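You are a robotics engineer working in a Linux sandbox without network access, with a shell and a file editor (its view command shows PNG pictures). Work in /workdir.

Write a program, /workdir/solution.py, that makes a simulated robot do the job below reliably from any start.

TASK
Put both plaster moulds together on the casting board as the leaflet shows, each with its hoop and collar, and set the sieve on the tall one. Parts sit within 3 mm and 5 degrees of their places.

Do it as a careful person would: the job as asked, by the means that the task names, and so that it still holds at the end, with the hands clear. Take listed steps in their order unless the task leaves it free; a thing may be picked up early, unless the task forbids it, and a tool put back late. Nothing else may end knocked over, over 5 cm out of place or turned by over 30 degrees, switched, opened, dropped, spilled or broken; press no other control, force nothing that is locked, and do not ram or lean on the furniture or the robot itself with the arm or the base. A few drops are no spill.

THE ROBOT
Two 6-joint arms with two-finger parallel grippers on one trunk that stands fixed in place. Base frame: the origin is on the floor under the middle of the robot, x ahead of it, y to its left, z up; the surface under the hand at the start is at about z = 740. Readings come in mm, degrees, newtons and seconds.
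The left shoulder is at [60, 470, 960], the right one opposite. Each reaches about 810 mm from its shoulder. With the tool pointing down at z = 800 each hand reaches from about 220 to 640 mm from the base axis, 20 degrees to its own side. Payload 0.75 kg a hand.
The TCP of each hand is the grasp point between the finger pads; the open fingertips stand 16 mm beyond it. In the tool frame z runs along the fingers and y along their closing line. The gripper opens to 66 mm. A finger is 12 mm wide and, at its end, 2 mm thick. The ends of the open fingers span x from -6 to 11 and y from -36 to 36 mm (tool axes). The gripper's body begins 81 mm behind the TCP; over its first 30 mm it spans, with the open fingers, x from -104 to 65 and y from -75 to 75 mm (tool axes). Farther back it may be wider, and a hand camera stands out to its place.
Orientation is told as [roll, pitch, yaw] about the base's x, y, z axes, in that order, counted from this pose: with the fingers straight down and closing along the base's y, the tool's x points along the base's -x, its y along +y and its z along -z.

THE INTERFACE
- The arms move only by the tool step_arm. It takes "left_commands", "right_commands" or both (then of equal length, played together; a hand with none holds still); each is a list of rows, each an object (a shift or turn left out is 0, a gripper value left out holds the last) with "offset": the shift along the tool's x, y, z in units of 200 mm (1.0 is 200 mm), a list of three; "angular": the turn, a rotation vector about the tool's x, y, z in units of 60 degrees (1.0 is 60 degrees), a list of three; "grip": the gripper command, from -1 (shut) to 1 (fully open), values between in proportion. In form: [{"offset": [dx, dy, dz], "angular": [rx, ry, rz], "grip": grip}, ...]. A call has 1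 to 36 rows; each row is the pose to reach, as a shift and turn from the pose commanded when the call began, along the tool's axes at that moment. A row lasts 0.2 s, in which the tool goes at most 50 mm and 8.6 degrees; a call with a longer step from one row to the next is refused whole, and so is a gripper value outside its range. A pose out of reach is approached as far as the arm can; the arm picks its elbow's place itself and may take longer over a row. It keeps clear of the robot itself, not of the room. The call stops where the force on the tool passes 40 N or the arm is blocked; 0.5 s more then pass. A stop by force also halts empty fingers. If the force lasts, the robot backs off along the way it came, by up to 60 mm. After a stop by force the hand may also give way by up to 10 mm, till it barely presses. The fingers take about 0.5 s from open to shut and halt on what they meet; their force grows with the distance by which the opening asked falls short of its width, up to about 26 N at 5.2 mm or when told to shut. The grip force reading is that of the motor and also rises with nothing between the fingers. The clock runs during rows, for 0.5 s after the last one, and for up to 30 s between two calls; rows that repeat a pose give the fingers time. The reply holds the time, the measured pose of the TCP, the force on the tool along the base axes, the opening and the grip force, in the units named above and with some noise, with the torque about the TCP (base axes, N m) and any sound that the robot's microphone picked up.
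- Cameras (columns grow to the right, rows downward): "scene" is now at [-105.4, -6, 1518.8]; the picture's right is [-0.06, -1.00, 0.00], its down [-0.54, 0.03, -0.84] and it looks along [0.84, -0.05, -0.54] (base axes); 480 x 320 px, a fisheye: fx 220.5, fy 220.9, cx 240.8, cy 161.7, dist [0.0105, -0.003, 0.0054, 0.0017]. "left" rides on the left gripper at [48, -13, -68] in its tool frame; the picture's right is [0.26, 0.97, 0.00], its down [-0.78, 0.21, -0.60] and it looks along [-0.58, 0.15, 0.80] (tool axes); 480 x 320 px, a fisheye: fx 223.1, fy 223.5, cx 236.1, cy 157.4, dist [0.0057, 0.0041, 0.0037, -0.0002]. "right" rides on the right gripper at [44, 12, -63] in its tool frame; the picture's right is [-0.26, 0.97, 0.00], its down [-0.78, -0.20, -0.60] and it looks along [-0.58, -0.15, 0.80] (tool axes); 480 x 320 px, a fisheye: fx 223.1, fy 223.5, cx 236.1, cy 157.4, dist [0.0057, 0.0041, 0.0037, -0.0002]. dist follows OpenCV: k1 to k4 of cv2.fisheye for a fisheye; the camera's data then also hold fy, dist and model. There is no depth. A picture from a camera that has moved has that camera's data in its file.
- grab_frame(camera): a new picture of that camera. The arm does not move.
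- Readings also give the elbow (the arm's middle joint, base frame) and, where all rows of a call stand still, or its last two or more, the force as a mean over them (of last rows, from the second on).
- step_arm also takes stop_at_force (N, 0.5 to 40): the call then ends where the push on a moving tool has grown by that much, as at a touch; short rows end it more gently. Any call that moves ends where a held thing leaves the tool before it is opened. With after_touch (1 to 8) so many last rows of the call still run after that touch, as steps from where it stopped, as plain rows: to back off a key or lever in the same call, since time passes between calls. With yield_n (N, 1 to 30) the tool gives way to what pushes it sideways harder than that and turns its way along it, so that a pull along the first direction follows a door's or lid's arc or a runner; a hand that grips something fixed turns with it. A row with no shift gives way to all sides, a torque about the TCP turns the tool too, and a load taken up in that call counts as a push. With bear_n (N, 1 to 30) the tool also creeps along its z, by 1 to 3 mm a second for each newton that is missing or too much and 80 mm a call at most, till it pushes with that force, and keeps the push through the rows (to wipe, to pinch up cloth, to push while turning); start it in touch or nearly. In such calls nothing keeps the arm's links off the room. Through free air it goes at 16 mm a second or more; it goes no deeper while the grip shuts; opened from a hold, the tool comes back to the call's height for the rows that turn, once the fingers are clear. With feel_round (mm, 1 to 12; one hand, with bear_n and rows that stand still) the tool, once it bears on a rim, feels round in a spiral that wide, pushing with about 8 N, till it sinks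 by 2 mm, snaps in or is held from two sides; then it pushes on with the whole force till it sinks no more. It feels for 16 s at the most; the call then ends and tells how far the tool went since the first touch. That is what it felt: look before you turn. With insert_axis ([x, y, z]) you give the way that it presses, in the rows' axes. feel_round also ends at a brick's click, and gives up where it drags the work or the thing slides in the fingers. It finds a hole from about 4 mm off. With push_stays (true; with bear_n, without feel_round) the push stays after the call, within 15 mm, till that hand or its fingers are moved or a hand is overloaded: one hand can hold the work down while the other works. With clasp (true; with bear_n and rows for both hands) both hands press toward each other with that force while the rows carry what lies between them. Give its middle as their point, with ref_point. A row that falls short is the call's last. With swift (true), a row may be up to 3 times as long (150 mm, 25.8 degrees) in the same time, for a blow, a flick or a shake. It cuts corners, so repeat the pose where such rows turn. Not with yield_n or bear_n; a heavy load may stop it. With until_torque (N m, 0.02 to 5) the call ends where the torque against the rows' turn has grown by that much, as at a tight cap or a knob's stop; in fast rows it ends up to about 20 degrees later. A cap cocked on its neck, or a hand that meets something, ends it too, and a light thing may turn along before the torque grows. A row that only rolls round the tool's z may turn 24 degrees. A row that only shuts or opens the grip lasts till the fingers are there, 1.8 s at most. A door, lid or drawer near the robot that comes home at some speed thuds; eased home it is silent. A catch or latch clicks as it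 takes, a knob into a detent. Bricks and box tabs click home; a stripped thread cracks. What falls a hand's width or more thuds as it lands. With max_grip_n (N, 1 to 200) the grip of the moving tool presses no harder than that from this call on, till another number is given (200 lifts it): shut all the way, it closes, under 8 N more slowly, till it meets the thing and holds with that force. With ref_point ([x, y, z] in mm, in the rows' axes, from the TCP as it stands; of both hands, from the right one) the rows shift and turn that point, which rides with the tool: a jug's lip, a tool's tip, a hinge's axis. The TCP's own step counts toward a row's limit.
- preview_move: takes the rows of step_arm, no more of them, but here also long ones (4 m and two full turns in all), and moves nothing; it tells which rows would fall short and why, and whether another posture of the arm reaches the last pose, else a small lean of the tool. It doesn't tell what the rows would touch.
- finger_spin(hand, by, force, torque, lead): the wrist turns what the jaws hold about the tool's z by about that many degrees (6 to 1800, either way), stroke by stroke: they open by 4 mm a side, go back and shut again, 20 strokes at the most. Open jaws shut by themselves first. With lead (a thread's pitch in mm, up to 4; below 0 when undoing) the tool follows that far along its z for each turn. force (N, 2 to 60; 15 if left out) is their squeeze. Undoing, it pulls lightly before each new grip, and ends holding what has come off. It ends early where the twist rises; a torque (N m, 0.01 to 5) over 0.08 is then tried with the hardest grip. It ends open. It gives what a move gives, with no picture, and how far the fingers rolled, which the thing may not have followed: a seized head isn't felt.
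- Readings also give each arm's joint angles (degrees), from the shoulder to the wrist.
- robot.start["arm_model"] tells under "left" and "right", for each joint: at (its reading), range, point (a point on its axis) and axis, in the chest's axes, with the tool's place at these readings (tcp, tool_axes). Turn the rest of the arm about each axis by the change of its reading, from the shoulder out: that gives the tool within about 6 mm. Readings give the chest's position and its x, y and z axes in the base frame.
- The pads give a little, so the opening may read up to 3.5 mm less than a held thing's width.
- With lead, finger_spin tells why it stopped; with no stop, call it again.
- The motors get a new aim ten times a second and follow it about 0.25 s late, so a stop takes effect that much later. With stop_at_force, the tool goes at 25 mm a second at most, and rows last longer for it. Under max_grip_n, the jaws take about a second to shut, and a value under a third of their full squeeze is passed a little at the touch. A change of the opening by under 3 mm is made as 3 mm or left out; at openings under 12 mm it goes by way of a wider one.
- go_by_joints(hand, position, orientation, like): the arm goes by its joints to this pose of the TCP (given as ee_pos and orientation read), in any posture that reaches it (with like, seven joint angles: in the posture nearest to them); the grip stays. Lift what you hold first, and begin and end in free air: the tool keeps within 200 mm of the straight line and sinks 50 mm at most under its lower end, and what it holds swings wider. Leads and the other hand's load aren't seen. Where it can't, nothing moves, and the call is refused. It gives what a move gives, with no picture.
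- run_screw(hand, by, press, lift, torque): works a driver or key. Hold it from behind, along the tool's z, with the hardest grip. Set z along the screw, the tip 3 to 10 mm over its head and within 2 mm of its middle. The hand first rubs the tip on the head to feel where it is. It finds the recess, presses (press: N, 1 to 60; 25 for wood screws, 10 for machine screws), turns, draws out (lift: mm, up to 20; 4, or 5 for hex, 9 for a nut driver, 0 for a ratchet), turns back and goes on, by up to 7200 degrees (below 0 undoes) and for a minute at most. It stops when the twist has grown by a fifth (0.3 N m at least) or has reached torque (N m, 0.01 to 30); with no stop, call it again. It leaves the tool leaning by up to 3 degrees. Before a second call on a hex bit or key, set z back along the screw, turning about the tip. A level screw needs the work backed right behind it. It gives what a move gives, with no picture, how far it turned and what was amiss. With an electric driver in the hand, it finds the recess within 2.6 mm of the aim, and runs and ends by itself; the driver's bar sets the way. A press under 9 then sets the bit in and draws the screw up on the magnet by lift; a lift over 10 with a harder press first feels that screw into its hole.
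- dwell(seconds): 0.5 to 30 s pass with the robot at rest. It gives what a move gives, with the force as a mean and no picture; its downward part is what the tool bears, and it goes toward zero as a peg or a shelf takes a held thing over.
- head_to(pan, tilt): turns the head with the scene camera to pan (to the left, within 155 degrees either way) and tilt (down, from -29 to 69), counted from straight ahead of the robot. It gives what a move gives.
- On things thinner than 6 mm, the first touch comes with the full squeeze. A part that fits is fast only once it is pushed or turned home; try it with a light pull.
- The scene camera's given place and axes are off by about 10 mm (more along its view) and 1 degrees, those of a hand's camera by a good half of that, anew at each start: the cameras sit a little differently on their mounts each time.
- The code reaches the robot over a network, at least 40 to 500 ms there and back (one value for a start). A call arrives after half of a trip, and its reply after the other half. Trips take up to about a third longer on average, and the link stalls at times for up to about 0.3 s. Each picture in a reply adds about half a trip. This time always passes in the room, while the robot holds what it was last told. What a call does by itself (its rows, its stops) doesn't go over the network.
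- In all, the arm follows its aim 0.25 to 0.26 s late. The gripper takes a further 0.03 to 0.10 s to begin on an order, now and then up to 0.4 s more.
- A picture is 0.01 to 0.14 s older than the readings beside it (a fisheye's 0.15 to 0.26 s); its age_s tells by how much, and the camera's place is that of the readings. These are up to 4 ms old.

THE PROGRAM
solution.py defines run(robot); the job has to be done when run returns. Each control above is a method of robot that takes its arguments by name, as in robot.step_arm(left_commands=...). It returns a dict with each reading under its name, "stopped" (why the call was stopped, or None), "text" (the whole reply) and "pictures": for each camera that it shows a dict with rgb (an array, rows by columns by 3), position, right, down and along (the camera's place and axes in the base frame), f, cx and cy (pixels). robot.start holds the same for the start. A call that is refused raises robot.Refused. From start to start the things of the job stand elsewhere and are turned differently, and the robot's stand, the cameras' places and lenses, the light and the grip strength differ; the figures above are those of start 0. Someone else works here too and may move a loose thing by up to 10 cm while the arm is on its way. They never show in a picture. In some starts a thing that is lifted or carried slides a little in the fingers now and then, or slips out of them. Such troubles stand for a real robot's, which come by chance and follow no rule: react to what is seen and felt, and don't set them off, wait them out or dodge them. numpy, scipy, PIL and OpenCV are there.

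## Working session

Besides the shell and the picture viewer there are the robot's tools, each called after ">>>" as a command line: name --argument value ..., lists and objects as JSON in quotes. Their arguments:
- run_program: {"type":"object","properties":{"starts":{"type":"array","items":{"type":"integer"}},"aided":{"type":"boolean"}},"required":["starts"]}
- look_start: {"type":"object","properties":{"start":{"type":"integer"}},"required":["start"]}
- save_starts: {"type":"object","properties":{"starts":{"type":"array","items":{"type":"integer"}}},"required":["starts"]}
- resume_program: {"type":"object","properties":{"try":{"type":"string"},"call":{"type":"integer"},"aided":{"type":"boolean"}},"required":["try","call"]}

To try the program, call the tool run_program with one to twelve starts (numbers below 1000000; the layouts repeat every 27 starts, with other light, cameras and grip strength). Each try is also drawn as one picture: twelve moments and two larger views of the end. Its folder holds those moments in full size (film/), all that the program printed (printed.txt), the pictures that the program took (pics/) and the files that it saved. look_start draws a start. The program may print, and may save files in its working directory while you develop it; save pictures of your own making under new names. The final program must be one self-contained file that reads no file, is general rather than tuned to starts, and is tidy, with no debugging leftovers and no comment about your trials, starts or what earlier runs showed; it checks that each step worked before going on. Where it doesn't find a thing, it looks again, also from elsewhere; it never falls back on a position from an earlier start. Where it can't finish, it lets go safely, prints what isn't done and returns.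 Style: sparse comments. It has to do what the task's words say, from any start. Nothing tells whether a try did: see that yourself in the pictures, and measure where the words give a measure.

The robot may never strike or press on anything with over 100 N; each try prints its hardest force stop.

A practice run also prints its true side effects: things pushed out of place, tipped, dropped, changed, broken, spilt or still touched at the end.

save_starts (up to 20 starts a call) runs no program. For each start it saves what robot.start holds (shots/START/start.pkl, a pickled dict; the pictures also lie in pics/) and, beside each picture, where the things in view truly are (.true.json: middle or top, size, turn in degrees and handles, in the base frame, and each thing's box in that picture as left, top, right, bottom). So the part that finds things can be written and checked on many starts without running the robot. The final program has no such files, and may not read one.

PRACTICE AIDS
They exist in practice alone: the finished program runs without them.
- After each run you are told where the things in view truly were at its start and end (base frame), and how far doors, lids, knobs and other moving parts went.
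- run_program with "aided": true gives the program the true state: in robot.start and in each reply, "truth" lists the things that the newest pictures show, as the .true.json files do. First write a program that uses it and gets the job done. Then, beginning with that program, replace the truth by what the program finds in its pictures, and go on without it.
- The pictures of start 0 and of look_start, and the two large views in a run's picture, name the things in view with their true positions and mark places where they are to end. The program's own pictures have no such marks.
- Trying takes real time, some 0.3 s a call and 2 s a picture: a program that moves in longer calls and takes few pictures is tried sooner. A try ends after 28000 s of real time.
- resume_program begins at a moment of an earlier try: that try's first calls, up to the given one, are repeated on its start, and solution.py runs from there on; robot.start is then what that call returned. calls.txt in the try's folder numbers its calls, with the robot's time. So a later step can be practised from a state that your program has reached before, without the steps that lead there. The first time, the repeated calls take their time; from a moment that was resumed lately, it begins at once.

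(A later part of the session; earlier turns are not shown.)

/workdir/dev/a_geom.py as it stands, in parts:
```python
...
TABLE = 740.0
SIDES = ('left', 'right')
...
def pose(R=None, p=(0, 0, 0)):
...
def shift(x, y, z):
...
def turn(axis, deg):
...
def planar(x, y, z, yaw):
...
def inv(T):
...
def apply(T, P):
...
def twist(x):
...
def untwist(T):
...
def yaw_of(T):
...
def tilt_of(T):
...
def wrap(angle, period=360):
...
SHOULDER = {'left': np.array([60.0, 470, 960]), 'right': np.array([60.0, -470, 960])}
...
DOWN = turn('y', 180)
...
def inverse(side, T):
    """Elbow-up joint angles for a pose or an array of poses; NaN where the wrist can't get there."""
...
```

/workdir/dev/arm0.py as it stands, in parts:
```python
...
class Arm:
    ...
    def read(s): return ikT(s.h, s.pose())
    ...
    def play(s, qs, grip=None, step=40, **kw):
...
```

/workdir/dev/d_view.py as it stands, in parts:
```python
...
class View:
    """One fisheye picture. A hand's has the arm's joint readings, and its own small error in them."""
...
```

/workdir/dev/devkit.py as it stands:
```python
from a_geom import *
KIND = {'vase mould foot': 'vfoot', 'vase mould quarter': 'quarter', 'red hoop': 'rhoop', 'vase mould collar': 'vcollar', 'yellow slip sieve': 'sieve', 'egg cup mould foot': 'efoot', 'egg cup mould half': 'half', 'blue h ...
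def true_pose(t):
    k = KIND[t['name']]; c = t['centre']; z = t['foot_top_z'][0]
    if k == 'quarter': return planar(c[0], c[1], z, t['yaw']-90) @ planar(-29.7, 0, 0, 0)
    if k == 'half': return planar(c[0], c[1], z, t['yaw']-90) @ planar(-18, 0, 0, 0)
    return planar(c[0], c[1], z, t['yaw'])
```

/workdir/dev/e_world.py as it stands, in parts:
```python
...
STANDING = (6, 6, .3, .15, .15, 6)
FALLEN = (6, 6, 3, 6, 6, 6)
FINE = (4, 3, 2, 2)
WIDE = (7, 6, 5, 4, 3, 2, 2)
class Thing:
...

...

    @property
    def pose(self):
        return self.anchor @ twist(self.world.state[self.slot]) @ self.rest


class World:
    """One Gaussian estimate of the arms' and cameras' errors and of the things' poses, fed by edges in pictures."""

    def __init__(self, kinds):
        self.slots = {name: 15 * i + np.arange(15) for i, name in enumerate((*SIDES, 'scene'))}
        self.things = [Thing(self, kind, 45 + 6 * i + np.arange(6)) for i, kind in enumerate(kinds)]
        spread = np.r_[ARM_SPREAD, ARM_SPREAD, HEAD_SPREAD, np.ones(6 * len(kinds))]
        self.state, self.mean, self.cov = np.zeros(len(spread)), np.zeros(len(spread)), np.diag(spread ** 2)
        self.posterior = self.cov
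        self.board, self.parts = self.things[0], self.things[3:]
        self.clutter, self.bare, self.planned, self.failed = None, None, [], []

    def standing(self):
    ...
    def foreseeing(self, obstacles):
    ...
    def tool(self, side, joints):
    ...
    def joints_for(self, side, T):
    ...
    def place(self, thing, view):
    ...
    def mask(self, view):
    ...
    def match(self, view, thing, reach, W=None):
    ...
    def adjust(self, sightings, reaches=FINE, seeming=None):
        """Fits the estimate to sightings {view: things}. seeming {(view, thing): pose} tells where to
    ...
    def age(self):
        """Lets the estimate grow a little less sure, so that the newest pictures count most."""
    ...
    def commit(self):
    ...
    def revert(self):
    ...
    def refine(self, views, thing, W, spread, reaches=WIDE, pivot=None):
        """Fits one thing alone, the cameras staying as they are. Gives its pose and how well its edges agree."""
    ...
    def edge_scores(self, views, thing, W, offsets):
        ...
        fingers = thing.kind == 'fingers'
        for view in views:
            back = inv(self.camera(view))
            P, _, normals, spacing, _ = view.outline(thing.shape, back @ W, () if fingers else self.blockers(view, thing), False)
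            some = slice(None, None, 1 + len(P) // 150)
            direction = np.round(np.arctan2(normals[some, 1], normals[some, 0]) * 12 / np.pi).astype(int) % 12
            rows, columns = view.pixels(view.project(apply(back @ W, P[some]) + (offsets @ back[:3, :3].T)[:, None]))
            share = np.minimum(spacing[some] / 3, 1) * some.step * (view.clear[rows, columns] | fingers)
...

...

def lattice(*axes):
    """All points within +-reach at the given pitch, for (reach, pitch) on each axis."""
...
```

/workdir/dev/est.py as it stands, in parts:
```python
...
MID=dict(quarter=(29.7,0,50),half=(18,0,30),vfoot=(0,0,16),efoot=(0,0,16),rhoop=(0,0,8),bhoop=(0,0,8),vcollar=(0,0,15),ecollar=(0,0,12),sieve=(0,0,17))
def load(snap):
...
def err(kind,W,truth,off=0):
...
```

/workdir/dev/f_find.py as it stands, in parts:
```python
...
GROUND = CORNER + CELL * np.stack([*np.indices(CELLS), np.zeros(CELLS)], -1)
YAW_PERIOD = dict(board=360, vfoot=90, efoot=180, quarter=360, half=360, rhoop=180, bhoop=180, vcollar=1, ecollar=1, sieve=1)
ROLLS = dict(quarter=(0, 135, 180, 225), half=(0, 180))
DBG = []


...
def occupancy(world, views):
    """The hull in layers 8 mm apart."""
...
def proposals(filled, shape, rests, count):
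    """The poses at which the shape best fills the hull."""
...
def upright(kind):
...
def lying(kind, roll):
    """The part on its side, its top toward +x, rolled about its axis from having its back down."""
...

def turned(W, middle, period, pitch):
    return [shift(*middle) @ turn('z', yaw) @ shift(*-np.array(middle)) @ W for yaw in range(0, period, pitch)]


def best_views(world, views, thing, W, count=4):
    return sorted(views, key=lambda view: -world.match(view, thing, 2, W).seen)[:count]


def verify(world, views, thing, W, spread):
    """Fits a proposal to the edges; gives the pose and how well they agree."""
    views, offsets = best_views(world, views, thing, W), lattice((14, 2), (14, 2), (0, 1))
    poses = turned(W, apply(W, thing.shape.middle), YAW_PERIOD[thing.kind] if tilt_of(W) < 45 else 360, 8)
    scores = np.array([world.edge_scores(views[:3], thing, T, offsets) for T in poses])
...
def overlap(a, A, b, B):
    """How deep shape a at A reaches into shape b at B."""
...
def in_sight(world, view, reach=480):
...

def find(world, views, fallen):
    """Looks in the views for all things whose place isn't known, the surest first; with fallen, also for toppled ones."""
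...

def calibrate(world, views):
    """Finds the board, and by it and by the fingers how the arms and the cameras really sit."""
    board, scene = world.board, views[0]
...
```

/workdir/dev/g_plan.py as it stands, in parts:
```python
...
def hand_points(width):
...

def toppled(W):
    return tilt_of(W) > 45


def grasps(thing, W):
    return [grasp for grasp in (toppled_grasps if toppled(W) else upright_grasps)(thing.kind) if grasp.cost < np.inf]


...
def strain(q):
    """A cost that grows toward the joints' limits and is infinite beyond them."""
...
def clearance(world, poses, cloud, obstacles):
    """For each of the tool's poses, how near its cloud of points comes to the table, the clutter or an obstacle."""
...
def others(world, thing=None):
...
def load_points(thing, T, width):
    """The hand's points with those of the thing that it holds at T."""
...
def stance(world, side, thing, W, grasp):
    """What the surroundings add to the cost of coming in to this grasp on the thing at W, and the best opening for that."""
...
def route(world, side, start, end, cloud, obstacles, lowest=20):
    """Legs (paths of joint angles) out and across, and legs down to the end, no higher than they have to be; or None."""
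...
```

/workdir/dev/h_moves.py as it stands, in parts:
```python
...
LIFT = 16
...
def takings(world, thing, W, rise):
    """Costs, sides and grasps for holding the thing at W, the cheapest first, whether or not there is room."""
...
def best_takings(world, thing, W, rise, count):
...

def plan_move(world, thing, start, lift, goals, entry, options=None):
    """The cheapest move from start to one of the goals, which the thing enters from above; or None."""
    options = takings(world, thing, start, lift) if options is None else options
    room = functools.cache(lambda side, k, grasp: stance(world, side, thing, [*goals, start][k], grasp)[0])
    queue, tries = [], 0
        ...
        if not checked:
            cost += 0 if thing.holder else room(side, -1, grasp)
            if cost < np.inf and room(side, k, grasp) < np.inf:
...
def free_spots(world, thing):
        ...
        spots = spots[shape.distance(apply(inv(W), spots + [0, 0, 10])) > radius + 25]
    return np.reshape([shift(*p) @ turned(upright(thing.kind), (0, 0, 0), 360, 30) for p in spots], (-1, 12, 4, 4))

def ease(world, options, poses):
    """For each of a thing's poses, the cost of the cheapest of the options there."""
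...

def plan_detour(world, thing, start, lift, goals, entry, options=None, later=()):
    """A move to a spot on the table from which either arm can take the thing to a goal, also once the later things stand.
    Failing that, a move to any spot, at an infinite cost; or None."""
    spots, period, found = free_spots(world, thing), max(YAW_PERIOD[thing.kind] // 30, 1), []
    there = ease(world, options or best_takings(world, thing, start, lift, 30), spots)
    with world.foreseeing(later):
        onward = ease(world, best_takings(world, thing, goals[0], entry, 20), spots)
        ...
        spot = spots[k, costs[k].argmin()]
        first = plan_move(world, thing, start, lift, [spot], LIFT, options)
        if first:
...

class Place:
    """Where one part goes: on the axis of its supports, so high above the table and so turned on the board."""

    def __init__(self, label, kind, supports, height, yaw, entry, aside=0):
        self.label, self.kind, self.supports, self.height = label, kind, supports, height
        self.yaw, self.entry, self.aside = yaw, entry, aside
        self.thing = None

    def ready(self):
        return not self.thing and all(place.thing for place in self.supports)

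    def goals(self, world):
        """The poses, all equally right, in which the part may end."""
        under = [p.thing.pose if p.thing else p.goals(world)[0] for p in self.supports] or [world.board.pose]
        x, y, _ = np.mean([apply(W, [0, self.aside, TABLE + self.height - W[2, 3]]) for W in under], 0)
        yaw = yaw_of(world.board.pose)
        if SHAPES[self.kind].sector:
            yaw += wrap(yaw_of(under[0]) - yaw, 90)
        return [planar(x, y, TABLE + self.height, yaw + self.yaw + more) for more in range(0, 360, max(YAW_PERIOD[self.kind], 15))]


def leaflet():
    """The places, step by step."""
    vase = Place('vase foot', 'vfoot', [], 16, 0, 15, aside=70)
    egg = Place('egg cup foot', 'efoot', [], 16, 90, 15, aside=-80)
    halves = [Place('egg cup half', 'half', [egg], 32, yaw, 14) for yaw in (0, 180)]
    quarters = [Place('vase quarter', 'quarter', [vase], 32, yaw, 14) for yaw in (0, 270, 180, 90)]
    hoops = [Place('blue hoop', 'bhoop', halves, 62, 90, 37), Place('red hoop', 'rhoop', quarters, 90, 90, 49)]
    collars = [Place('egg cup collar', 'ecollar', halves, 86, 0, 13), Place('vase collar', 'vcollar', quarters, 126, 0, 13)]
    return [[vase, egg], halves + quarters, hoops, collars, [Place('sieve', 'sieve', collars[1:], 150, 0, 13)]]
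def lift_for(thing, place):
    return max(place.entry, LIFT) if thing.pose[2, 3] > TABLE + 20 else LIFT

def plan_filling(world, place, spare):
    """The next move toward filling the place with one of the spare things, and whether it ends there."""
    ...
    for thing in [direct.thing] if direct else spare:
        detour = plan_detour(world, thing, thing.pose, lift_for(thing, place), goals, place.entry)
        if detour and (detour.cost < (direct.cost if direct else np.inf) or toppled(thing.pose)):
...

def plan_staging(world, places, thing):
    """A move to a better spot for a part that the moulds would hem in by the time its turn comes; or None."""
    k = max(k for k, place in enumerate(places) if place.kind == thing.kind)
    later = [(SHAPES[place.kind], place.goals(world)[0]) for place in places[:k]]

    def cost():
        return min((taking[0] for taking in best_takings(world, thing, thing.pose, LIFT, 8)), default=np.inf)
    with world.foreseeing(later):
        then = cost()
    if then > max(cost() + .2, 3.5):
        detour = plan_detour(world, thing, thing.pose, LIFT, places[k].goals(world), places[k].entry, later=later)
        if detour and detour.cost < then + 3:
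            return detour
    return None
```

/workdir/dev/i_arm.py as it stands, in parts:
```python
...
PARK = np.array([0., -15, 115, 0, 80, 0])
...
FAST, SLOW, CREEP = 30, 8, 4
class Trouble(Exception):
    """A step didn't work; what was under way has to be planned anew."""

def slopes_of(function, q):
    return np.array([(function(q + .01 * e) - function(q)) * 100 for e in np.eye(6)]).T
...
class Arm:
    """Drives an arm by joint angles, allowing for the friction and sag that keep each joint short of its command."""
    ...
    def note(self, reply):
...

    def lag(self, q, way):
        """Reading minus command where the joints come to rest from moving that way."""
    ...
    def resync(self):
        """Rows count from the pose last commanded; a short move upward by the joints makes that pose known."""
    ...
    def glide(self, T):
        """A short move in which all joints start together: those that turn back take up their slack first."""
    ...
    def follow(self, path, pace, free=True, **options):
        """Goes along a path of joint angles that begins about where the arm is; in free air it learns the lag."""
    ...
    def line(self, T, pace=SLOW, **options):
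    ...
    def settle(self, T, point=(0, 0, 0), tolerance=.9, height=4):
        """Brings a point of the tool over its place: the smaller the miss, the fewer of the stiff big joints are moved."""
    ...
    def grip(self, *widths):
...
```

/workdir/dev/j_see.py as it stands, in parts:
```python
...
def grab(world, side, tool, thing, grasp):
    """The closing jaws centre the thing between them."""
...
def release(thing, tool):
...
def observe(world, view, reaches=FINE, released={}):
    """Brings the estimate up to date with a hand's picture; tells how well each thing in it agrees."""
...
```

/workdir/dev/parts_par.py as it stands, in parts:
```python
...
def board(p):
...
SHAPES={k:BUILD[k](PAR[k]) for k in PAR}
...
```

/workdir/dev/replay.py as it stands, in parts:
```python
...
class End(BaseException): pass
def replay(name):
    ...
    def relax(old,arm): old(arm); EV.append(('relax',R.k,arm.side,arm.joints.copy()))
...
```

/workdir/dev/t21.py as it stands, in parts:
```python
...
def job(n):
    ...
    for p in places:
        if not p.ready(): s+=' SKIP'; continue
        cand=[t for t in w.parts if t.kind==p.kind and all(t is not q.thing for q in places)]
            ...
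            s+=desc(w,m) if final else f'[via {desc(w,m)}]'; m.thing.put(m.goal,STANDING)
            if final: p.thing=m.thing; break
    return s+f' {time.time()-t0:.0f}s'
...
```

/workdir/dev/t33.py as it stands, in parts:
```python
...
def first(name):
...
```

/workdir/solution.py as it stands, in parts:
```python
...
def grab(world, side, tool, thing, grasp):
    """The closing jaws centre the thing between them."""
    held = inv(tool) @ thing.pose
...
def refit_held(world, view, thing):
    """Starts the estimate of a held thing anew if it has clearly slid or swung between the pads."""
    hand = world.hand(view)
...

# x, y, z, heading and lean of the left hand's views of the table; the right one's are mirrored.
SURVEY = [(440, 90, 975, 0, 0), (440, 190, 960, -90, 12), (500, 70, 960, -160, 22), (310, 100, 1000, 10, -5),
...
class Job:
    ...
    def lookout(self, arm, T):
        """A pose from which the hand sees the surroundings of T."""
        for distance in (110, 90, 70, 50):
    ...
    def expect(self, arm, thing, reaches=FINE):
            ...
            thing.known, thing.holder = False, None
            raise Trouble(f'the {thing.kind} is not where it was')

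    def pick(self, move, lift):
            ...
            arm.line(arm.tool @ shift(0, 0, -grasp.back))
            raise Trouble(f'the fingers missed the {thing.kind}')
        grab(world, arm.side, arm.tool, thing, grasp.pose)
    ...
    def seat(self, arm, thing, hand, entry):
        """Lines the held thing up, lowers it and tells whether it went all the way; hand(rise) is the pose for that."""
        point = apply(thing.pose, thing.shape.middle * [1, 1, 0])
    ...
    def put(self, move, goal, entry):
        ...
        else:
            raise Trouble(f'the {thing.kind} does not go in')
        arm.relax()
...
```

```bash
cd /workdir/dev; export OMP_NUM_THREADS=1 OPENBLAS_NUM_THREADS=1; cat > t40.py <<'EOF'
from est import *
def go2(name):
    EV=pickle.load(open(f'/workdir/runs/{name}/events.pkl','rb')); out=[]; n=0
    for e in EV:
        if e[0]=='world': w=load(e[2]); play={s:np.zeros(6) for s in SIDES}
        elif e[0]=='pick': side,t,G=e[2],w.things[e[3]],e[4]
        elif e[0]=='close':
            if e[4]>1: grab(w,side,w.tool(side,e[3]+play[side]),t,G)
        elif e[0]=='relax': release(t,w.tool(side,e[3]+play[side]))
        elif e[0]=='look':
            _,k,side,pic,mount,width,reaches,goal,truth,old,where=e; n+=1
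            v=View(side,pic,mount,width); w.mask(v); ag=observe(w,v,reaches,{t:goal} if goal is not None else {}); play[side]=v.play
            for u,a in ag.items():
                if u.kind in MID:
                    er,tt=err(u.kind,w.place(u,v),truth)
                    out.append((name,n,u.kind,'held' if u.holder else 'target' if u is t and goal is None and u.pose[2,3]<750 else 'loose' if u.pose[2,3]<750 else 'justset' if u is t else 'placed',a,w.match(v,u,2).seen,np.linalg.norm(er[:3])))
    return out
if __name__=='__main__':
    from multiprocessing import Pool
    R=sum(Pool(2).map(go2,sys.argv[1:],1),[]); pickle.dump(R,open('/workdir/tmp/ag.pkl','wb'))
    for ph in ('target','loose','held','justset','placed'):
        for kind in MID:
            A=np.array([r[4]*100 for r in R if r[3]==ph and r[2]==kind and r[6]<6 and r[5]>60])
            if len(A): print(f'{ph:8s}{kind:8s}{len(A):5d}',np.percentile(A,[0,1,5,25,50]))
    print('wrong:',[(r[0][-2:],r[1],r[2][:2],r[3][:2],round(float(r[4]),2),int(r[5]),int(r[6])) for r in R if r[6]>=6 and r[3] in('target','loose')][:40])
EOF
time python3 t40.py 023_start33 023_start42 023_start46 023_start49 020_start23 023_start34 | cut -c1-1500
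```

```text
multiprocessing.pool.RemoteTraceback: 
"""
Traceback (most recent call last):
  File "/workdir/dev/t40.py", line 3, in go2
    EV=pickle.load(open(f'/workdir/runs/{name}/events.pkl','rb')); out=[]; n=0
                   ~~~~^^^^^^^^^^^^^^^^^^^^^^^^^^^^^^^^^^^^^^^^^
FileNotFoundError: [Errno 2] No such file or directory: '/workdir/runs/020_start23/events.pkl'
"""

The above exception was the direct cause of the following exception:

Traceback (most recent call last):
  File "/workdir/dev/t40.py", line 20, in <module>
    R=sum(Pool(2).map(go2,sys.argv[1:],1),[]); pickle.dump(R,open('/workdir/tmp/ag.pkl','wb'))
          ~~~~~~~~~~~^^^^^^^^^^^^^^^^^^^^
FileNotFoundError: [Errno 2] No such file or directory: '/workdir/runs/020_start23/events.pkl'

real	2m4.910s
user	3m35.159s
sys	0m1.638s
```

```bash
cd /workdir/dev; export OMP_NUM_THREADS=1 OPENBLAS_NUM_THREADS=1; time python3 t40.py 023_start33 023_start46 023_start49 023_start34 | cut -c1-1500
```

```text
target  quarter    31 [51.7 53.6 59.7 66.6 68.3]
target  half       15 [53.5 55.2 62.2 67.3 71.4]
target  vfoot       9 [61.7 62.  63.3 66.  68.6]
target  efoot       6 [70.3 70.4 70.6 71.9 73.3]
target  rhoop       4 [72.3 72.4 72.7 74.3 75.2]
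target  bhoop       8 [66.7 67.4 70.  76.4 78.3]
target  vcollar     2 [66.6 66.6 66.8 67.9 69.2]
target  ecollar     2 [64.7 64.7 65.1 67.  69.3]
target  sieve       2 [86.8 86.8 86.9 87.2 87.6]
loose   quarter   108 [41.1 41.6 57.1 67.3 72.1]
loose   half       29 [55.  55.1 57.7 68.  71.7]
loose   rhoop      28 [48.6 49.7 52.6 57.3 67. ]
loose   bhoop       1 [87.3 87.3 87.3 87.3 87.3]
loose   vcollar    82 [51.5 53.8 58.9 66.4 71.6]
loose   ecollar    64 [54.  56.2 59.7 71.5 76.7]
loose   sieve      17 [77.8 78.  78.7 87.9 91.2]
held    quarter    96 [36.1 43.1 46.7 60.1 68.6]
held    half       40 [49.6 51.5 55.  61.7 68. ]
held    vfoot      20 [56.6 56.6 56.6 59.4 61.5]
held    efoot      19 [61.9 62.  62.3 65.4 68.6]
held    rhoop      22 [65.6 66.6 70.5 77.8 79.8]
held    bhoop      35 [64.3 67.5 74.4 81.4 84. ]
held    vcollar     5 [69.3 69.3 69.3 69.3 70.6]
held    ecollar     5 [53.8 53.8 53.9 54.4 58.6]
held    sieve       5 [72.1 72.2 72.4 73.8 77.4]
justset quarter    15 [49.5 49.6 50.2 60.3 65.8]
justset half        8 [58.1 58.3 59.2 66.5 70.3]
justset vfoot       4 [62.  62.4 63.9 71.3 75. ]
justset efoot       4 [74.8 74.9 75.4 77.8 79.3]
justset rhoop       1 [71.2 71.2 71.2 71.2 71.2]
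justset bhoop       2 [78.8 78.8 79.  79.8 80.7]
justset vcollar     1 [63.4 63.4 63.4 63.4 63.4]
justset ecollar     1 [59.4 59.4 59.4 59.4 59.4]
justset sieve       1 [91.7 91.7 91.7 91.7 91.7]
placed  quarter   195 [15.4 18.3 20.9 59.5 66. ]
placed  half      170 [19.3 40.6 54.4 66.5 73.6]
placed  vfoot     148 [47.9 50.8 54.2 63.6 69. ]
placed  efoot     121 [60.3 63.6 70.9 76.  79.6]
placed  rhoop       5 [56.3 56.4 57.1 60.1 60.5]
placed  bhoop       5 [71.9 71.9 71.9 72.1 72.7]
placed  vcollar     5 [47.2 48.2 52.3 72.6 73.1]
wrong: [('46', 2, 'vf', 'ta', 0.04, 573, 61), ('34', 9, 'ef', 'ta', 0.8, 501, 6), ('34', 9, 'bh', 'lo', 0.87, 92, 9), ('34', 10, 'ef', 'ta', 0.66, 420, 6), ('34', 25, 'si', 'lo', 0.98, 78, 7)]
real	2m5.789s
user	3m36.176s
sys	0m1.619s
```

```bash
cd /workdir/dev; python3 - <<'EOF'
s=open('e_world.py').read()
s=s.replace('''        return self.anchor @ twist(self.world.state[self.slot]) @ self.rest
''','''        return self.anchor @ twist(self.world.state[self.slot]) @ self.rest

    @property
    def middle(self):
        return apply(self.pose, self.shape.middle)

    @property
    def loose(self):
        """Whether it is a part that rests on the table."""
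        return self in self.world.parts and not self.holder and apply(self.pose, self.shape.points)[:, 2].min() < TABLE + 10

    def lose(self):
        self.known, self.holder = False, None
''')
s=s.replace('''def lattice(*axes):''','''def turned(W, middle, yaws):
    return np.array([shift(*middle) @ turn('z', yaw) @ shift(*-np.array(middle)) @ W for yaw in yaws])


def lattice(*axes):''')
open('e_world.py','w').write(s)

s=open('f_find.py').read()
s=s.replace('''def turned(W, middle, period, pitch):
    return [shift(*middle) @ turn('z', yaw) @ shift(*-np.array(middle)) @ W for yaw in range(0, period, pitch)]


def best_views(world, views, thing, W, count=4):
    return sorted(views, key=lambda view: -world.match(view, thing, 2, W).seen)[:count]
''','''def toppled(W):
    return tilt_of(W) > 45


def best_views(world, views, thing, W):
    return sorted(views, key=lambda view: -world.match(view, thing, 2, W).seen)[:4]
''')
s=s.replace("turned(W, apply(W, thing.shape.middle), YAW_PERIOD[thing.kind] if tilt_of(W) < 45 else 360, 8)","turned(W, apply(W, thing.shape.middle), range(0, 360 if toppled(W) else YAW_PERIOD[thing.kind], 8))")
a=s.index("def find("); b=s.index("def calibrate")
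s=s[:a]+'''def find(world, views, hints=None):
    """Looks in the views for all parts whose place isn't known, the surest first.
    With hints (kinds and poses to try as well) it also reckons with parts that have fallen."""
    spread = STANDING if hints is None else FALLEN
    for needed in (.8, .72, .65, .6):
        missing = [t for t in world.parts if not t.known]
        if not missing:
            return
        filled, candidates = occupancy(world, views), []
        for other in world.parts:
            if other.known:
                filled[other.shape.distance(apply(inv(other.pose), GROUND + [0, 0, 12])) < 3] = 0
        for kind, thing in {t.kind: t for t in missing}.items():
            rests = [(upright(kind), YAW_PERIOD[kind])] + [(lying(kind, roll), 360) for roll in ROLLS.get(kind, ()) if hints is not None]
            guesses = [(.5, W) for hinted, W in hints or () if hinted == kind]
            for rest, period in rests:
                count = sum(t.kind == kind for t in missing) + 2
                guesses += proposals(filled, thing.shape, turned(rest, (0, 0, 0), range(0, period, 15)), count)
            for score, W in guesses:
                if hints is not None and -14 < overlap(thing.shape, W, world.board.shape, world.board.pose) > 5:
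                    W = shift(0, 0, 15) @ W
                W, agreed = verify(world, views, thing, W, spread)
                candidates.append((agreed + .3 * score, kind, W))
        for merit, kind, W in sorted(candidates, key=lambda c: -c[0]):
            thing = next((t for t in missing if t.kind == kind and not t.known), None)
            if thing and merit > needed and all(overlap(thing.shape, W, t.shape, t.pose) < 4 for t in world.standing()):
                thing.put(W, spread)
        world.adjust({view: in_sight(world, view) for view in views})


'''.replace("-14 < overlap","overlap")+s[b:]
s=s.replace("DBG = []\n","")
s=s.replace('''    """Finds the board, and by it and by the fingers how the arms and the cameras really sit."""''','''    """Finds the board, and by it and by the fingers how the arms and the cameras really sit; tells whether that worked."""''')
s=s.replace('''    for view in views:
        world.mask(view)


def map_ground''','''    for view in views:
        world.mask(view)
    return all(sum(view.name == side for view, _ in seeming) > 1 for side in SIDES)


def map_ground''')
open('f_find.py','w').write(s)

s=open('g_plan.py').read()
s=s.replace('''def toppled(W):
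    return tilt_of(W) > 45


''','')
open('g_plan.py','w').write(s)

s=open('h_moves.py').read()
s=s.replace("turned(upright(thing.kind), (0, 0, 0), 360, 30)","turned(upright(thing.kind), (0, 0, 0), range(0, 360, 30))")
s=s.replace('''def plan_move(world, thing, start, lift, goals, entry, options=None):
    """The cheapest move from start to one of the goals, which the thing enters from above; or None."""
    options = takings(world, thing, start, lift) if options is None else options
''','''def plan_move(world, thing, start, lift, goals, entry, held=None):
    """The cheapest move from start to one of the goals, which the thing enters from above; or None.
    held is the side and the grasp if the thing is in a hand already."""
    options = [(0, *held)] if held else takings(world, thing, start, lift)
''').replace("cost += 0 if thing.holder else","cost += 0 if held else")
s=s.replace("def plan_detour(world, thing, start, lift, goals, entry, options=None, later=()):","def plan_detour(world, thing, start, lift, place, held=None, later=()):")
s=s.replace('''    """A move to a spot on the table from which either arm can take the thing to a goal, also once the later things stand.''','''    """A move to a spot on the table from which either arm can take the thing to the place, also once the later things stand.''')
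s=s.replace('''    there = ease(world, options or best_takings(world, thing, start, lift, 30), spots)
''','''    goals, entry = place.goals(world), place.entry
    there = ease(world, [(0, *held)] if held else best_takings(world, thing, start, lift, 30), spots)
''').replace("[spot], LIFT, options)","[spot], LIFT, held)")
s=s.replace("plan_detour(world, thing, thing.pose, lift_for(thing, place), goals, place.entry)","plan_detour(world, thing, thing.pose, lift_for(thing, place), place)")
a=s.index("class Place:"); b=s.index("def leaflet")
s=s[:a]+'''class Place:
    """Where one part goes: on the axis of its supports, so high above the table and so turned on the board."""

    def __init__(self, label, kind, supports, height, yaw, entry, aside=0):
        self.label, self.kind, self.supports, self.height = label, kind, supports, height
        self.yaw, self.entry, self.aside = yaw, entry, aside
        self.thing, self.checked = None, False

    def goals(self, world):
        """The poses, all equally right, in which the part may end."""
        under = [p.thing.pose if p.thing else p.goals(world)[0] for p in self.supports] or [world.board.pose]
        x, y, _ = np.mean([apply(W, [0, self.aside, TABLE + self.height - W[2, 3]]) for W in under], 0)
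        yaw = yaw_of(world.board.pose)
        if SHAPES[self.kind].sector:
            yaw += wrap(yaw_of(under[0]) - yaw, 90)
        return [planar(x, y, TABLE + self.height, yaw + self.yaw + more) for more in range(0, 360, max(YAW_PERIOD[self.kind], 15))]

    def goal_near(self, world, W):
        return min(self.goals(world), key=lambda goal: abs(wrap(yaw_of(goal) - yaw_of(W))))

    def error(self, world, thing):
        """How far the thing is from sitting here; 1 is as much as can be let pass."""
        middle, goal = shift(*thing.shape.middle), self.goal_near(world, thing.pose)
        x = untwist(inv(goal @ middle) @ thing.pose @ middle)
        aside, yaw = (3.2, 5) if thing.shape.sector else (2.2, 4) if YAW_PERIOD[self.kind] > 1 else (2.2, 360)
        return max(np.hypot(*x[:2]) / aside, abs(x[2]) / 2.6, np.hypot(*x[3:5]) / 4, abs(x[5]) / yaw)


'''+s[b:]
s=s.replace("    return max(place.entry, LIFT) if thing.pose[2, 3] > TABLE + 20 else LIFT","    return LIFT if thing.loose else max(place.entry, LIFT)")
a=s.index("def plan_staging")
s=s[:a]+'''def plan_staging(world, places, thing):
    """A move to a better spot for a part that has toppled, or that the moulds would hem in by its turn; or None."""
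    place = [p for p in places if p.kind == thing.kind and not p.thing][-1]
    later = [(SHAPES[p.kind], p.goals(world)[0]) for p in places[:places.index(place)] if not p.thing]

    def cost():
        return min((taking[0] for taking in best_takings(world, thing, thing.pose, LIFT, 8)), default=np.inf)
    with world.foreseeing(later):
        then = cost()
    if toppled(thing.pose) or then > max(cost() + .2, 3.5):
        detour = plan_detour(world, thing, thing.pose, LIFT, place, later=later)
        if detour and (toppled(thing.pose) or detour.cost < then + 3):
            return detour
    return None


def vantages(world, side, target):
    """Up to three poses, well apart, from which the hand looks down at the target."""
    options, chosen = [], {}
    for bearing, lean, distance in itertools.product(range(0, 360, 30), (30, 15, 0), (100, 140)):
        T = planar(*target, bearing) @ turn('y', -lean) @ DOWN @ shift(0, 0, -distance)
        options.append((strain(world.joints_for(side, T)) - lean / 15 + distance / 80, bearing, T))
    for cost, bearing, T in sorted(options, key=lambda option: option[0]):
        if cost < 4 and all(abs(wrap(bearing - other)) > 45 for other in chosen) and clearance(world, [T], hand_points(66), others(world))[0] > 20:
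            chosen[bearing] = T
    return sorted(list(chosen.values())[:3], key=lambda T: world.joints_for(side, T)[5])
'''
open('h_moves.py','w').write(s)
s=open('t21.py').read()
s=s.replace("if not p.ready(): s+=' SKIP'; continue","if not all(q.thing for q in p.supports): s+=' SKIP'; continue").replace("if final: p.thing=m.thing; break","if final: p.thing=m.thing; s+='v'+''.join(str(len(vantages(w,h,m.thing.middle))) for h in SIDES); break")
open('t21.py','w').write(s)
EOF
cat > j_see.py <<'EOF'
from i_arm import *


# ---------------------------------------------------------------- tracking

IN_HAND = np.array([2, 1, 2, 1.5, 3, 1.5])
SET_DOWN = np.array([1.5, 1.5, 1.5, 1.2, 1.2, 1.5])
SEATED = (.8, .8, .3, .5, .5, 1.5)


def grab(side_tool, side, thing, grasp):
    """The closing jaws centre the thing between them."""
    held = inv(side_tool) @ thing.pose
    thing.put(shift(0, apply(inv(grasp) @ inv(held), (0, 0, 0))[1], 0) @ held, IN_HAND, side)


def tally(world, views, thing, W):
    """How much of the thing's outline at W agrees with the pictures, and how much of it they show."""
    return np.sum([(match.agreed, match.seen) for match in (world.match(view, thing, 2, W) for view in views)], 0)


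def merit(world, views, thing, W):
    return tally(world, views, thing, W) @ [1, -.3]


def refit_held(world, view, thing):
    """Starts the estimate of a held thing anew if it has clearly slid or swung between the pads."""
    hand = world.hand(view)
    agreed, seen = tally(world, [view], thing, world.refine([view], thing, hand @ thing.pose, IN_HAND / 2, FINE, hand)[0])
    offsets = lattice((4.5, 1.5), (0, 1), (6, 1.5)) @ hand[:3, :3].T
    swings = [0, 4, 8, 13, 19, *range(25, 80 if agreed < .3 * seen - 5 else 0, 6)]
    turns = [turn('y', swing) for swing in {*swings, *np.negative(swings)}] + [turn(axis, angle) for axis in 'xz' for angle in (-8, -4, 4, 8)]
    fits = [world.refine([view], thing, world.search([view], thing, [hand @ T @ thing.pose], offsets), IN_HAND, FINE, hand)[0] for T in turns]
    jumps = [np.linalg.norm(untwist(inv(hand) @ W @ inv(thing.pose)) / IN_HAND) for W in fits]
    gains = [merit(world, [view], thing, W) - (agreed - .26 * seen) - 2 - jump for W, jump in zip(fits, jumps)]
    if max(gains) > 0:
        thing.put(inv(hand) @ fits[np.argmax(gains)], IN_HAND / 2, view.name)


def refit_set(world, views, thing, goal, spread=SET_DOWN):
    """Finds a thing that has been let go: where it belongs, where it was thought to be, or near there."""
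    offsets = lattice((4.5, 1.5), (4.5, 1.5), (3, 3))
    starts = [goal, thing.pose] + [world.search(views, thing, [W], offsets) for W in (goal, thing.pose)]
    fits = [world.refine(views, thing, W, spread, FINE)[0] for W in starts]
    thing.put(fits[np.argmax([merit(world, views, thing, W) - doubt for W, doubt in zip(fits, (0, 2, 3, 3))])], SET_DOWN)


def refit_loose(world, view, thing):
    """A pose near the known one that fits the picture well, for a part that was misjudged or nudged; or None."""
    starts = (world.search([view], thing, [W], lattice((12, 1.5), (12, 1.5), (0, 1))) for W in turned(thing.pose, thing.middle, range(-21, 22, 7)))
    spread = FALLEN if tilt_of(thing.pose) > 3 else STANDING
    W, agreed = max((world.refine([view], thing, W, spread, FINE) for W in starts), key=lambda fit: fit[1])
    return (W, spread) if agreed > .5 else None


def agreements(world, view, things):
    tallies = {thing: tally(world, [view], thing, None) for thing in things}
    return {thing: agreed / seen for thing, (agreed, seen) in tallies.items() if seen > (60 if thing.loose else 25)}


def observe(world, view, reaches=FINE):
    """Brings the estimate up to date with a hand's picture, and loses the loose parts that are no longer where they were."""
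    held = [t for t in world.parts if t.holder == view.name]
    world.age()
    for thing in held:
        world.cov[thing.slot, thing.slot] += np.square(IN_HAND / 5)
        refit_held(world, view, thing)
    things = held + in_sight(world, view, 380)
    world.adjust({view: things}, reaches)
    agreement = agreements(world, view, things)
    refits = {t: refit_loose(world, view, t) for t in agreement if t.loose and agreement[t] < .42}
    if refits or min(agreement.values(), default=1) < .25:
        world.revert()
        for thing, refit in refits.items():
            if refit:
                thing.put(*refit)
            elif agreement[thing] < .3:
                thing.lose()
        world.adjust({view: [t for t in things if t.known and (refits.get(t) or agreement.get(t, 0) >= .25)]}, reaches)
    world.commit()
EOF
sed -i 's/def grab(side_tool, side, thing, grasp):/def grab(thing, side, tool, grasp):/; s/held = inv(side_tool) @ thing.pose/held = inv(tool) @ thing.pose/' j_see.py
cat > j_job.py <<'EOF'
from j_see import *


# ----------------------------------------------------------------- the job

# x, y, z, heading and lean of the left hand's views of the table; the right one's are mirrored.
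SURVEY = [(440, 90, 975, 0, 0), (440, 190, 960, -90, 12), (500, 70, 960, -160, 22), (310, 100, 1000, 10, -5),
          (540, 170, 965, 15, 15), (330, 400, 985, 10, -10), (530, 420, 970, 0, 0), (480, 560, 975, -80, 0)]
MOST_MOVES, MOST_TROUBLES, MOST_SWEEPS = 50, 14, 8


def viewpoint(side, x, y, z, heading, lean):
    bearing = np.degrees(np.arctan2(y - SHOULDER[side][1], x - SHOULDER[side][0]))
    return planar(x, y, z, bearing) @ turn('y', -lean) @ turn('z', heading - bearing) @ DOWN


class Job:
    def __init__(self, robot):
        self.robot, self.steps = robot, leaflet()
        self.places = [place for step in self.steps for place in step]
        self.world = self.new_world()
        self.arms = {side: Arm(robot, self.world, side) for side in SIDES}
        self.sweeps, self.reviewed, self.unstaged, self.hints = 0, False, [], []
        self.move, self.attempt, self.free_height = None, None, 0

    def new_world(self):
        return World(['board', 'fingers', 'fingers', *(place.kind for place in self.places)])

    def load(self, arm):
        return next((t for t in self.world.parts if t.holder == arm.side), None)

    def spare(self):
        return [t for t in self.world.parts if t.known and all(t is not place.thing for place in self.places)]

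    def uppermost(self):
        """The filled places that carry nothing."""
        return [p for p in self.places if p.thing and not any(q.thing and p in q.supports for q in self.places)]

    # Seeing

    def picture(self, name):
        reply = self.robot.dwell(seconds=1.0)
        for arm in self.arms.values():
            arm.note(reply)
        picture = self.robot.grab_frame(camera=name)['pictures'][name]
        view = View(name, picture, self.arms[name].mount, self.arms[name].width) if name in SIDES else View(name, picture)
        self.world.mask(view)
        return view

    def look(self, arm, reaches=FINE, released=None, goal=None):
        view = self.picture(arm.side)
        if released:
            refit_set(self.world, [view], released, goal)
        observe(self.world, view, reaches)
        arm.play = view.play
        if self.load(arm) and arm.width < 1:
            raise Trouble(f'the {self.load(arm).kind} has slipped out of the fingers')
        return view

    def sweep(self):
        """Pictures of the whole table from the head and from both hands, from somewhat other places each time."""
        dx, dy, dz = -25 * abs(np.sin(1.1 * self.sweeps)), 30 * np.sin(2.4 * self.sweeps), 10 * (self.sweeps > 0)
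        self.robot.head_to(pan=dy / 4, tilt=50)
        self.sweeps += 1
        views = [self.picture('scene')]
        for (side, arm), sign in zip(self.arms.items(), (1, -1)):
            arm.grip(66)
            for x, y, z, heading, lean in SURVEY:
                arm.follow([arm.joints, inverse(side, viewpoint(side, x + dx, sign * (y + dy), z + dz, sign * heading, lean))], FAST)
                views.append(self.picture(side))
            arm.follow([arm.joints, PARK], FAST)
        return views

    def survey(self):
        self.world = self.new_world()
        for arm in self.arms.values():
            arm.world = self.world
            arm.follow([arm.joints, PARK], FAST)
        views = self.sweep()
        if not calibrate(self.world, views):
            raise Trouble('the casting board was not found')
        find(self.world, views)
        self.world.commit()
        map_ground(self.world, views)
        self.unstaged = self.spare()

    def search(self):
        """Looks the table over again for what is missing or has moved."""
        world = self.world
        for arm in self.arms.values():
            self.park(arm)
        views = self.sweep()
        world.age()
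        world.adjust({view: in_sight(world, view) for view in views})
        for thing in self.spare():
            agreed, seen = tally(world, best_views(world, views, thing, thing.pose), thing, None)
            if agreed < .3 * seen:
                self.hints.append((thing.kind, thing.pose))
                thing.lose()
        world.revert()
        missing = [t for t in world.parts if not t.known]
        seats = [(p.kind, p.goals(world)[0]) for p in self.places if not p.thing and all(q.thing for q in p.supports)]
        find(world, views, self.hints + seats)
        world.commit()
        map_ground(world, views)
        self.unstaged += [t for t in missing if t.known]

    def inspect(self, place):
        """Looks at the doubtful parts of one mould from several sides, and reopens the places of those that sit wrong."""
        world, target = self.world, place.thing.middle
        places = [p for p in self.places if p.thing and not p.checked and np.hypot(*(p.thing.middle - target)[:2]) < 80]
        poses = {side: vantages(world, side, np.mean([p.thing.middle for p in places], 0)) for side in SIDES}
        arm = max(self.arms.values(), key=lambda arm: (len(poses[arm.side]), not arm.parked))
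        self.make_way(arm)
        views = []
        for T in poses[arm.side]:
            with contextlib.suppress(NoWay):
                self.travel(arm, T)
                arm.grip(66)
                views.append(self.look(arm))
        if not views:
            raise Trouble(f'found no view of the {place.label}')
        for p in places:
            refit_set(world, views, p.thing, p.goal_near(world, p.thing.pose), 2 * SET_DOWN)
            agreed, seen = tally(world, views, p.thing, None)
            if agreed < .25 * seen:
                self.hints.append((p.kind, p.thing.pose))
                p.thing.lose()
            if p.thing.known and p.error(world, p.thing) < 1:
                self.accept(p)
            else:
                p.thing = None
        if not all(p.thing for p in places):
            raise Trouble('not sitting right: ' + ', '.join(p.label for p in places if not p.thing))

    def accept(self, place):
        place.checked = True
        if place.thing.shape.sector:
            place.thing.put(place.goals(self.world)[0], SEATED)

    # Moving

    def travel(self, arm, T, descend=True):
        """Takes the hand to T, or to above it; high over the table while some part's place isn't known."""
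        world, thing = self.world, self.load(arm)
        cloud = load_points(thing, thing.pose, arm.width) if thing else hand_points(min(round(arm.width), 66))
        levels = (20,) if all(t.known for t in world.parts) else (110, 20)
        legs = next(filter(None, (route(world, arm.side, arm.tool, T, cloud, others(world), level) for level in levels)), None)
        if legs is None:
            raise NoWay(f'no clear way for the {arm.side} hand')
        for leg in legs[0] + legs[1] * descend:
            if abs(leg - leg[0]).max() > .3:
                arm.follow(leg, FAST if leg is legs[0][-1] else 14)

    def park(self, arm):
        if not arm.parked:
            self.travel(arm, self.world.tool(arm.side, PARK))

    def make_way(self, arm):
        for other in self.arms.values():
            if other is not arm:
                self.park(other)

    def lookout(self, arm, T):
        """A pose from which the hand sees the surroundings of T."""
        for distance in (110, 90, 70, 50):
            for U in (T @ shift(0, 0, -distance), shift(0, 0, distance) @ T):
                if strain(self.world.joints_for(arm.side, U)) < 8 and clearance(self.world, [U], hand_points(66), others(self.world))[0] > 14:
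                    return U
        return None

    def sight(self, arm, thing, reaches=FINE):
        self.look(arm, reaches)
        if not thing.known:
            raise Trouble(f'the {thing.kind} is not where it was')

    def pick(self, move):
        world, arm, thing, grasp = self.world, self.arms[move.side], move.thing, move.grasp
        self.make_way(arm)
        self.move, self.attempt = move, (arm.side, thing.pose @ grasp.pose)
        above = self.lookout(arm, thing.pose @ grasp.pose)
        if above is not None:
            self.travel(arm, above)
            arm.grip(66)
            self.sight(arm, thing, WIDE)
        cost, opening = stance(world, arm.side, thing, thing.pose, grasp)
        if cost == np.inf:
            raise Trouble(f'no room to take the {thing.kind} that way')
        arm.grip(opening)
        self.travel(arm, thing.pose @ grasp.pose @ grasp.way[-1])
        self.sight(arm, thing)
        T = thing.pose @ grasp.pose
        arm.settle(T @ grasp.way[-1], tolerance=1.5)
        arm.line(shift(0, 0, 1) @ T)
        arm.settle(T, tolerance=1.2, height=1.8)
        arm.close(grasp.width)
        if abs(arm.width - grasp.width + 1) > 4 or arm.width < 1:
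            arm.grip(opening)
            raise Trouble(f'the fingers missed the {thing.kind}')
        grab(thing, arm.side, arm.tool, grasp.pose)
        self.free_height = arm.tool[2, 3] + move.lift
        arm.line(shift(0, 0, move.lift + 2) @ arm.tool)
        self.look(arm)

    def seat(self, arm, thing, hand, entry):
        """Lines the held thing up, lowers it and tells whether it went all the way; hand(rise) is the pose for that."""
        def foot():
            return apply(thing.pose, thing.shape.middle * [1, 1, 0])
        self.look(arm)
        arm.glide(hand(entry))
        arm.settle(hand(entry), foot())
        self.look(arm)
        arm.settle(hand(entry), foot())
        deep = entry > 25
        for rise in (entry - 17, 0) if deep else (0,):
            arm.glide(shift(0, 0, arm.miss(hand(rise + 2.5), foot())[2]) @ arm.tool)
            if not rise and arm.miss(hand(0), foot())[2] < .5:
                arm.line(shift(0, 0, arm.miss(hand(-2), foot())[2]) @ arm.tool, CREEP, free=False)
            self.look(arm)
            miss = arm.miss(hand(rise), foot())
            if miss[2] < (-8 if rise else -3) or np.hypot(*miss[3:5]) > (8 if deep else 4.5):
                return False
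        return True

    def put(self, move, place=None):
        """Takes the held thing to its goal in the place or on the table, seats it, lets go and looks at it."""
        world, arm, thing, entry = self.world, self.arms[move.side], move.thing, place.entry if place else LIFT

        def goal():
            return place.goal_near(world, move.goal) if place else move.goal

        def hand(rise, outward=.7):
            return shift(0, 0, rise) @ goal() @ shift(outward * thing.shape.sector, 0, 0) @ inv(thing.pose)
        self.attempt = arm.side, hand(0)
        self.travel(arm, hand(entry + 5, 5), descend=False)
        self.look(arm, WIDE)
        self.travel(arm, hand(entry + 5, 5))
        self.free_height = hand(entry + 3)[2, 3]
        for _ in range(4):
            if self.seat(arm, thing, hand, entry):
                break
            arm.line(shift(0, 0, arm.miss(hand(entry + 3), (0, 0, 0))[2]) @ arm.tool, free=False)
        else:
            self.doubt()
            raise Trouble(f'the {thing.kind} does not go in')
        arm.relax()
        opening = stance(world, arm.side, thing, goal(), move.grasp)[1]
        thing.put(arm.tool @ thing.pose, SET_DOWN)
        if place:
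            place.thing, place.checked = thing, False
        arm.grip(opening)
        above = self.lookout(arm, arm.tool)
        arm.line(arm.tool @ move.grasp.way[-1])
        self.move = self.attempt = None
        if above is not None:
            self.travel(arm, above)
            arm.grip(66)
        agreed, seen = tally(world, [self.look(arm, released=thing, goal=goal())], thing, None)
        if place and not thing.known:
            place.thing = None
        elif place and agreed > .4 * seen + 5 and place.error(world, thing) < .8:
            self.accept(place)

    # Troubles

    def doubt(self):
        for place in self.uppermost():
            place.checked = False

    def recover(self):
        """After a trouble, gets the hand free and empty."""
        move, world = self.move, self.world
        if self.attempt:
            world.failed.append(self.attempt)
        self.attempt = None
        for arm in self.arms.values():
            if not arm.synced:
                arm.resync()
        if move is None:
            return
        arm, thing = self.arms[move.side], move.thing
        if thing.holder and arm.width < 1:
            self.hints.append((thing.kind, arm.tool @ thing.pose))
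            thing.lose()
        if thing.holder:
            return self.put_aside(arm, thing)
        above, self.move = self.lookout(arm, arm.tool), None
        if not arm.parked and strain(arm.world.joints_for(arm.side, arm.tool @ move.grasp.way[-1])) < np.inf:
            arm.line(arm.tool @ move.grasp.way[-1])
        if above is not None and not arm.parked:
            arm.line(above, 14)

    def put_aside(self, arm, thing):
        if arm.tool[2, 3] < self.free_height - 2:
            arm.line(shift(0, 0, self.free_height - arm.tool[2, 3]) @ arm.tool, free=False)
        self.look(arm)
        grasp = copy.copy(self.move.grasp)
        grasp.pose = inv(thing.pose)
        place = next(p for p in self.places if p.kind == thing.kind and not p.thing)
        move = plan_detour(self.world, thing, arm.tool @ thing.pose, 0, place, (arm.side, grasp))
        if move is None:
            raise Trouble(f'found no spot to set the {thing.kind} down')
        self.put(move)

    def let_go(self, arm, thing):
        """Sets a held thing down on whatever is below it."""
        poses = [shift(0, 0, -drop) @ arm.tool for drop in range(0, 250, 2)]
        gaps = clearance(self.world, poses, load_points(thing, thing.pose, arm.width), others(self.world))
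        with contextlib.suppress(Trouble):
            arm.line(poses[np.argmax(gaps < .5)], free=False, stop_at_force=15)
        thing.put(arm.tool @ thing.pose, SET_DOWN)
        arm.grip(min(arm.width + 10, 66))
        arm.line(arm.tool @ shift(0, 0, -45))

    # The order of work

    def advance(self):
        """Does the next thing that there is to do; False once the job is done."""
        world = self.world
        if world.clutter is None:
            self.survey()
        elif place := next((p for p in self.places if p.thing and not p.checked), None):
            self.inspect(place)
        elif not all(t.known for t in world.parts) and self.sweeps < MOST_SWEEPS:
            self.search()
        elif self.unstaged:
            thing = self.unstaged[0]
            if thing in self.spare() and thing.loose and (move := plan_staging(world, self.places, thing)):
                self.pick(move)
                self.put(move)
            self.unstaged.pop(0)
        elif step := next((step for step in self.steps if not all(p.thing for p in step)), None):
            self.fill([p for p in step if not p.thing])
        elif not self.reviewed:
            self.reviewed = True
            self.doubt()
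        else:
            return False
        return True

    def fill(self, places):
        """Makes a move toward filling the first of the places for which there is one."""
        for place in places:
            spare = [t for t in self.spare() if t.kind == place.kind]
            place.thing, place.checked = next((t for t in spare if place.error(self.world, t) < .8), None), False
            if place.thing:
                return
            move, final = plan_filling(self.world, place, spare)
            if move:
                self.pick(move)
                self.put(move, place if final else None)
                return
        raise Trouble(f'found no way to bring the {places[0].label}')

    def run(self):
        troubles = 0
        for _ in range(MOST_MOVES + len(self.places) + MOST_TROUBLES):
            try:
                self.recover()
                if not self.advance():
                    break
            except Trouble as trouble:
                print(trouble)
                troubles += 1
                if troubles == MOST_TROUBLES:
                    break
        for arm in self.arms.values():
            with contextlib.suppress(Trouble):
                if self.load(arm):
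                    self.let_go(arm, self.load(arm))
                self.park(arm)
        undone = [place.label for place in self.places if not (place.thing and place.checked)]
        print('Not done: ' + ', '.join(undone) if undone else 'Both moulds are together, with the sieve on the tall one.')


def run(robot):
    Job(robot).run()
EOF
python3 - <<'EOF'
s=open('i_arm.py').read()
s=s.replace('''def slopes_of(''','''class NoWay(Trouble):
    """The hand has stayed where it was."""


def slopes_of(''')
s=s.replace('''    def lag(self, q, way):''','''    @property
    def parked(self):
        return abs(self.joints - PARK).max() < 5

    def lag(self, q, way):''')
open('i_arm.py','w').write(s)
EOF
```

```text
(no output)
```

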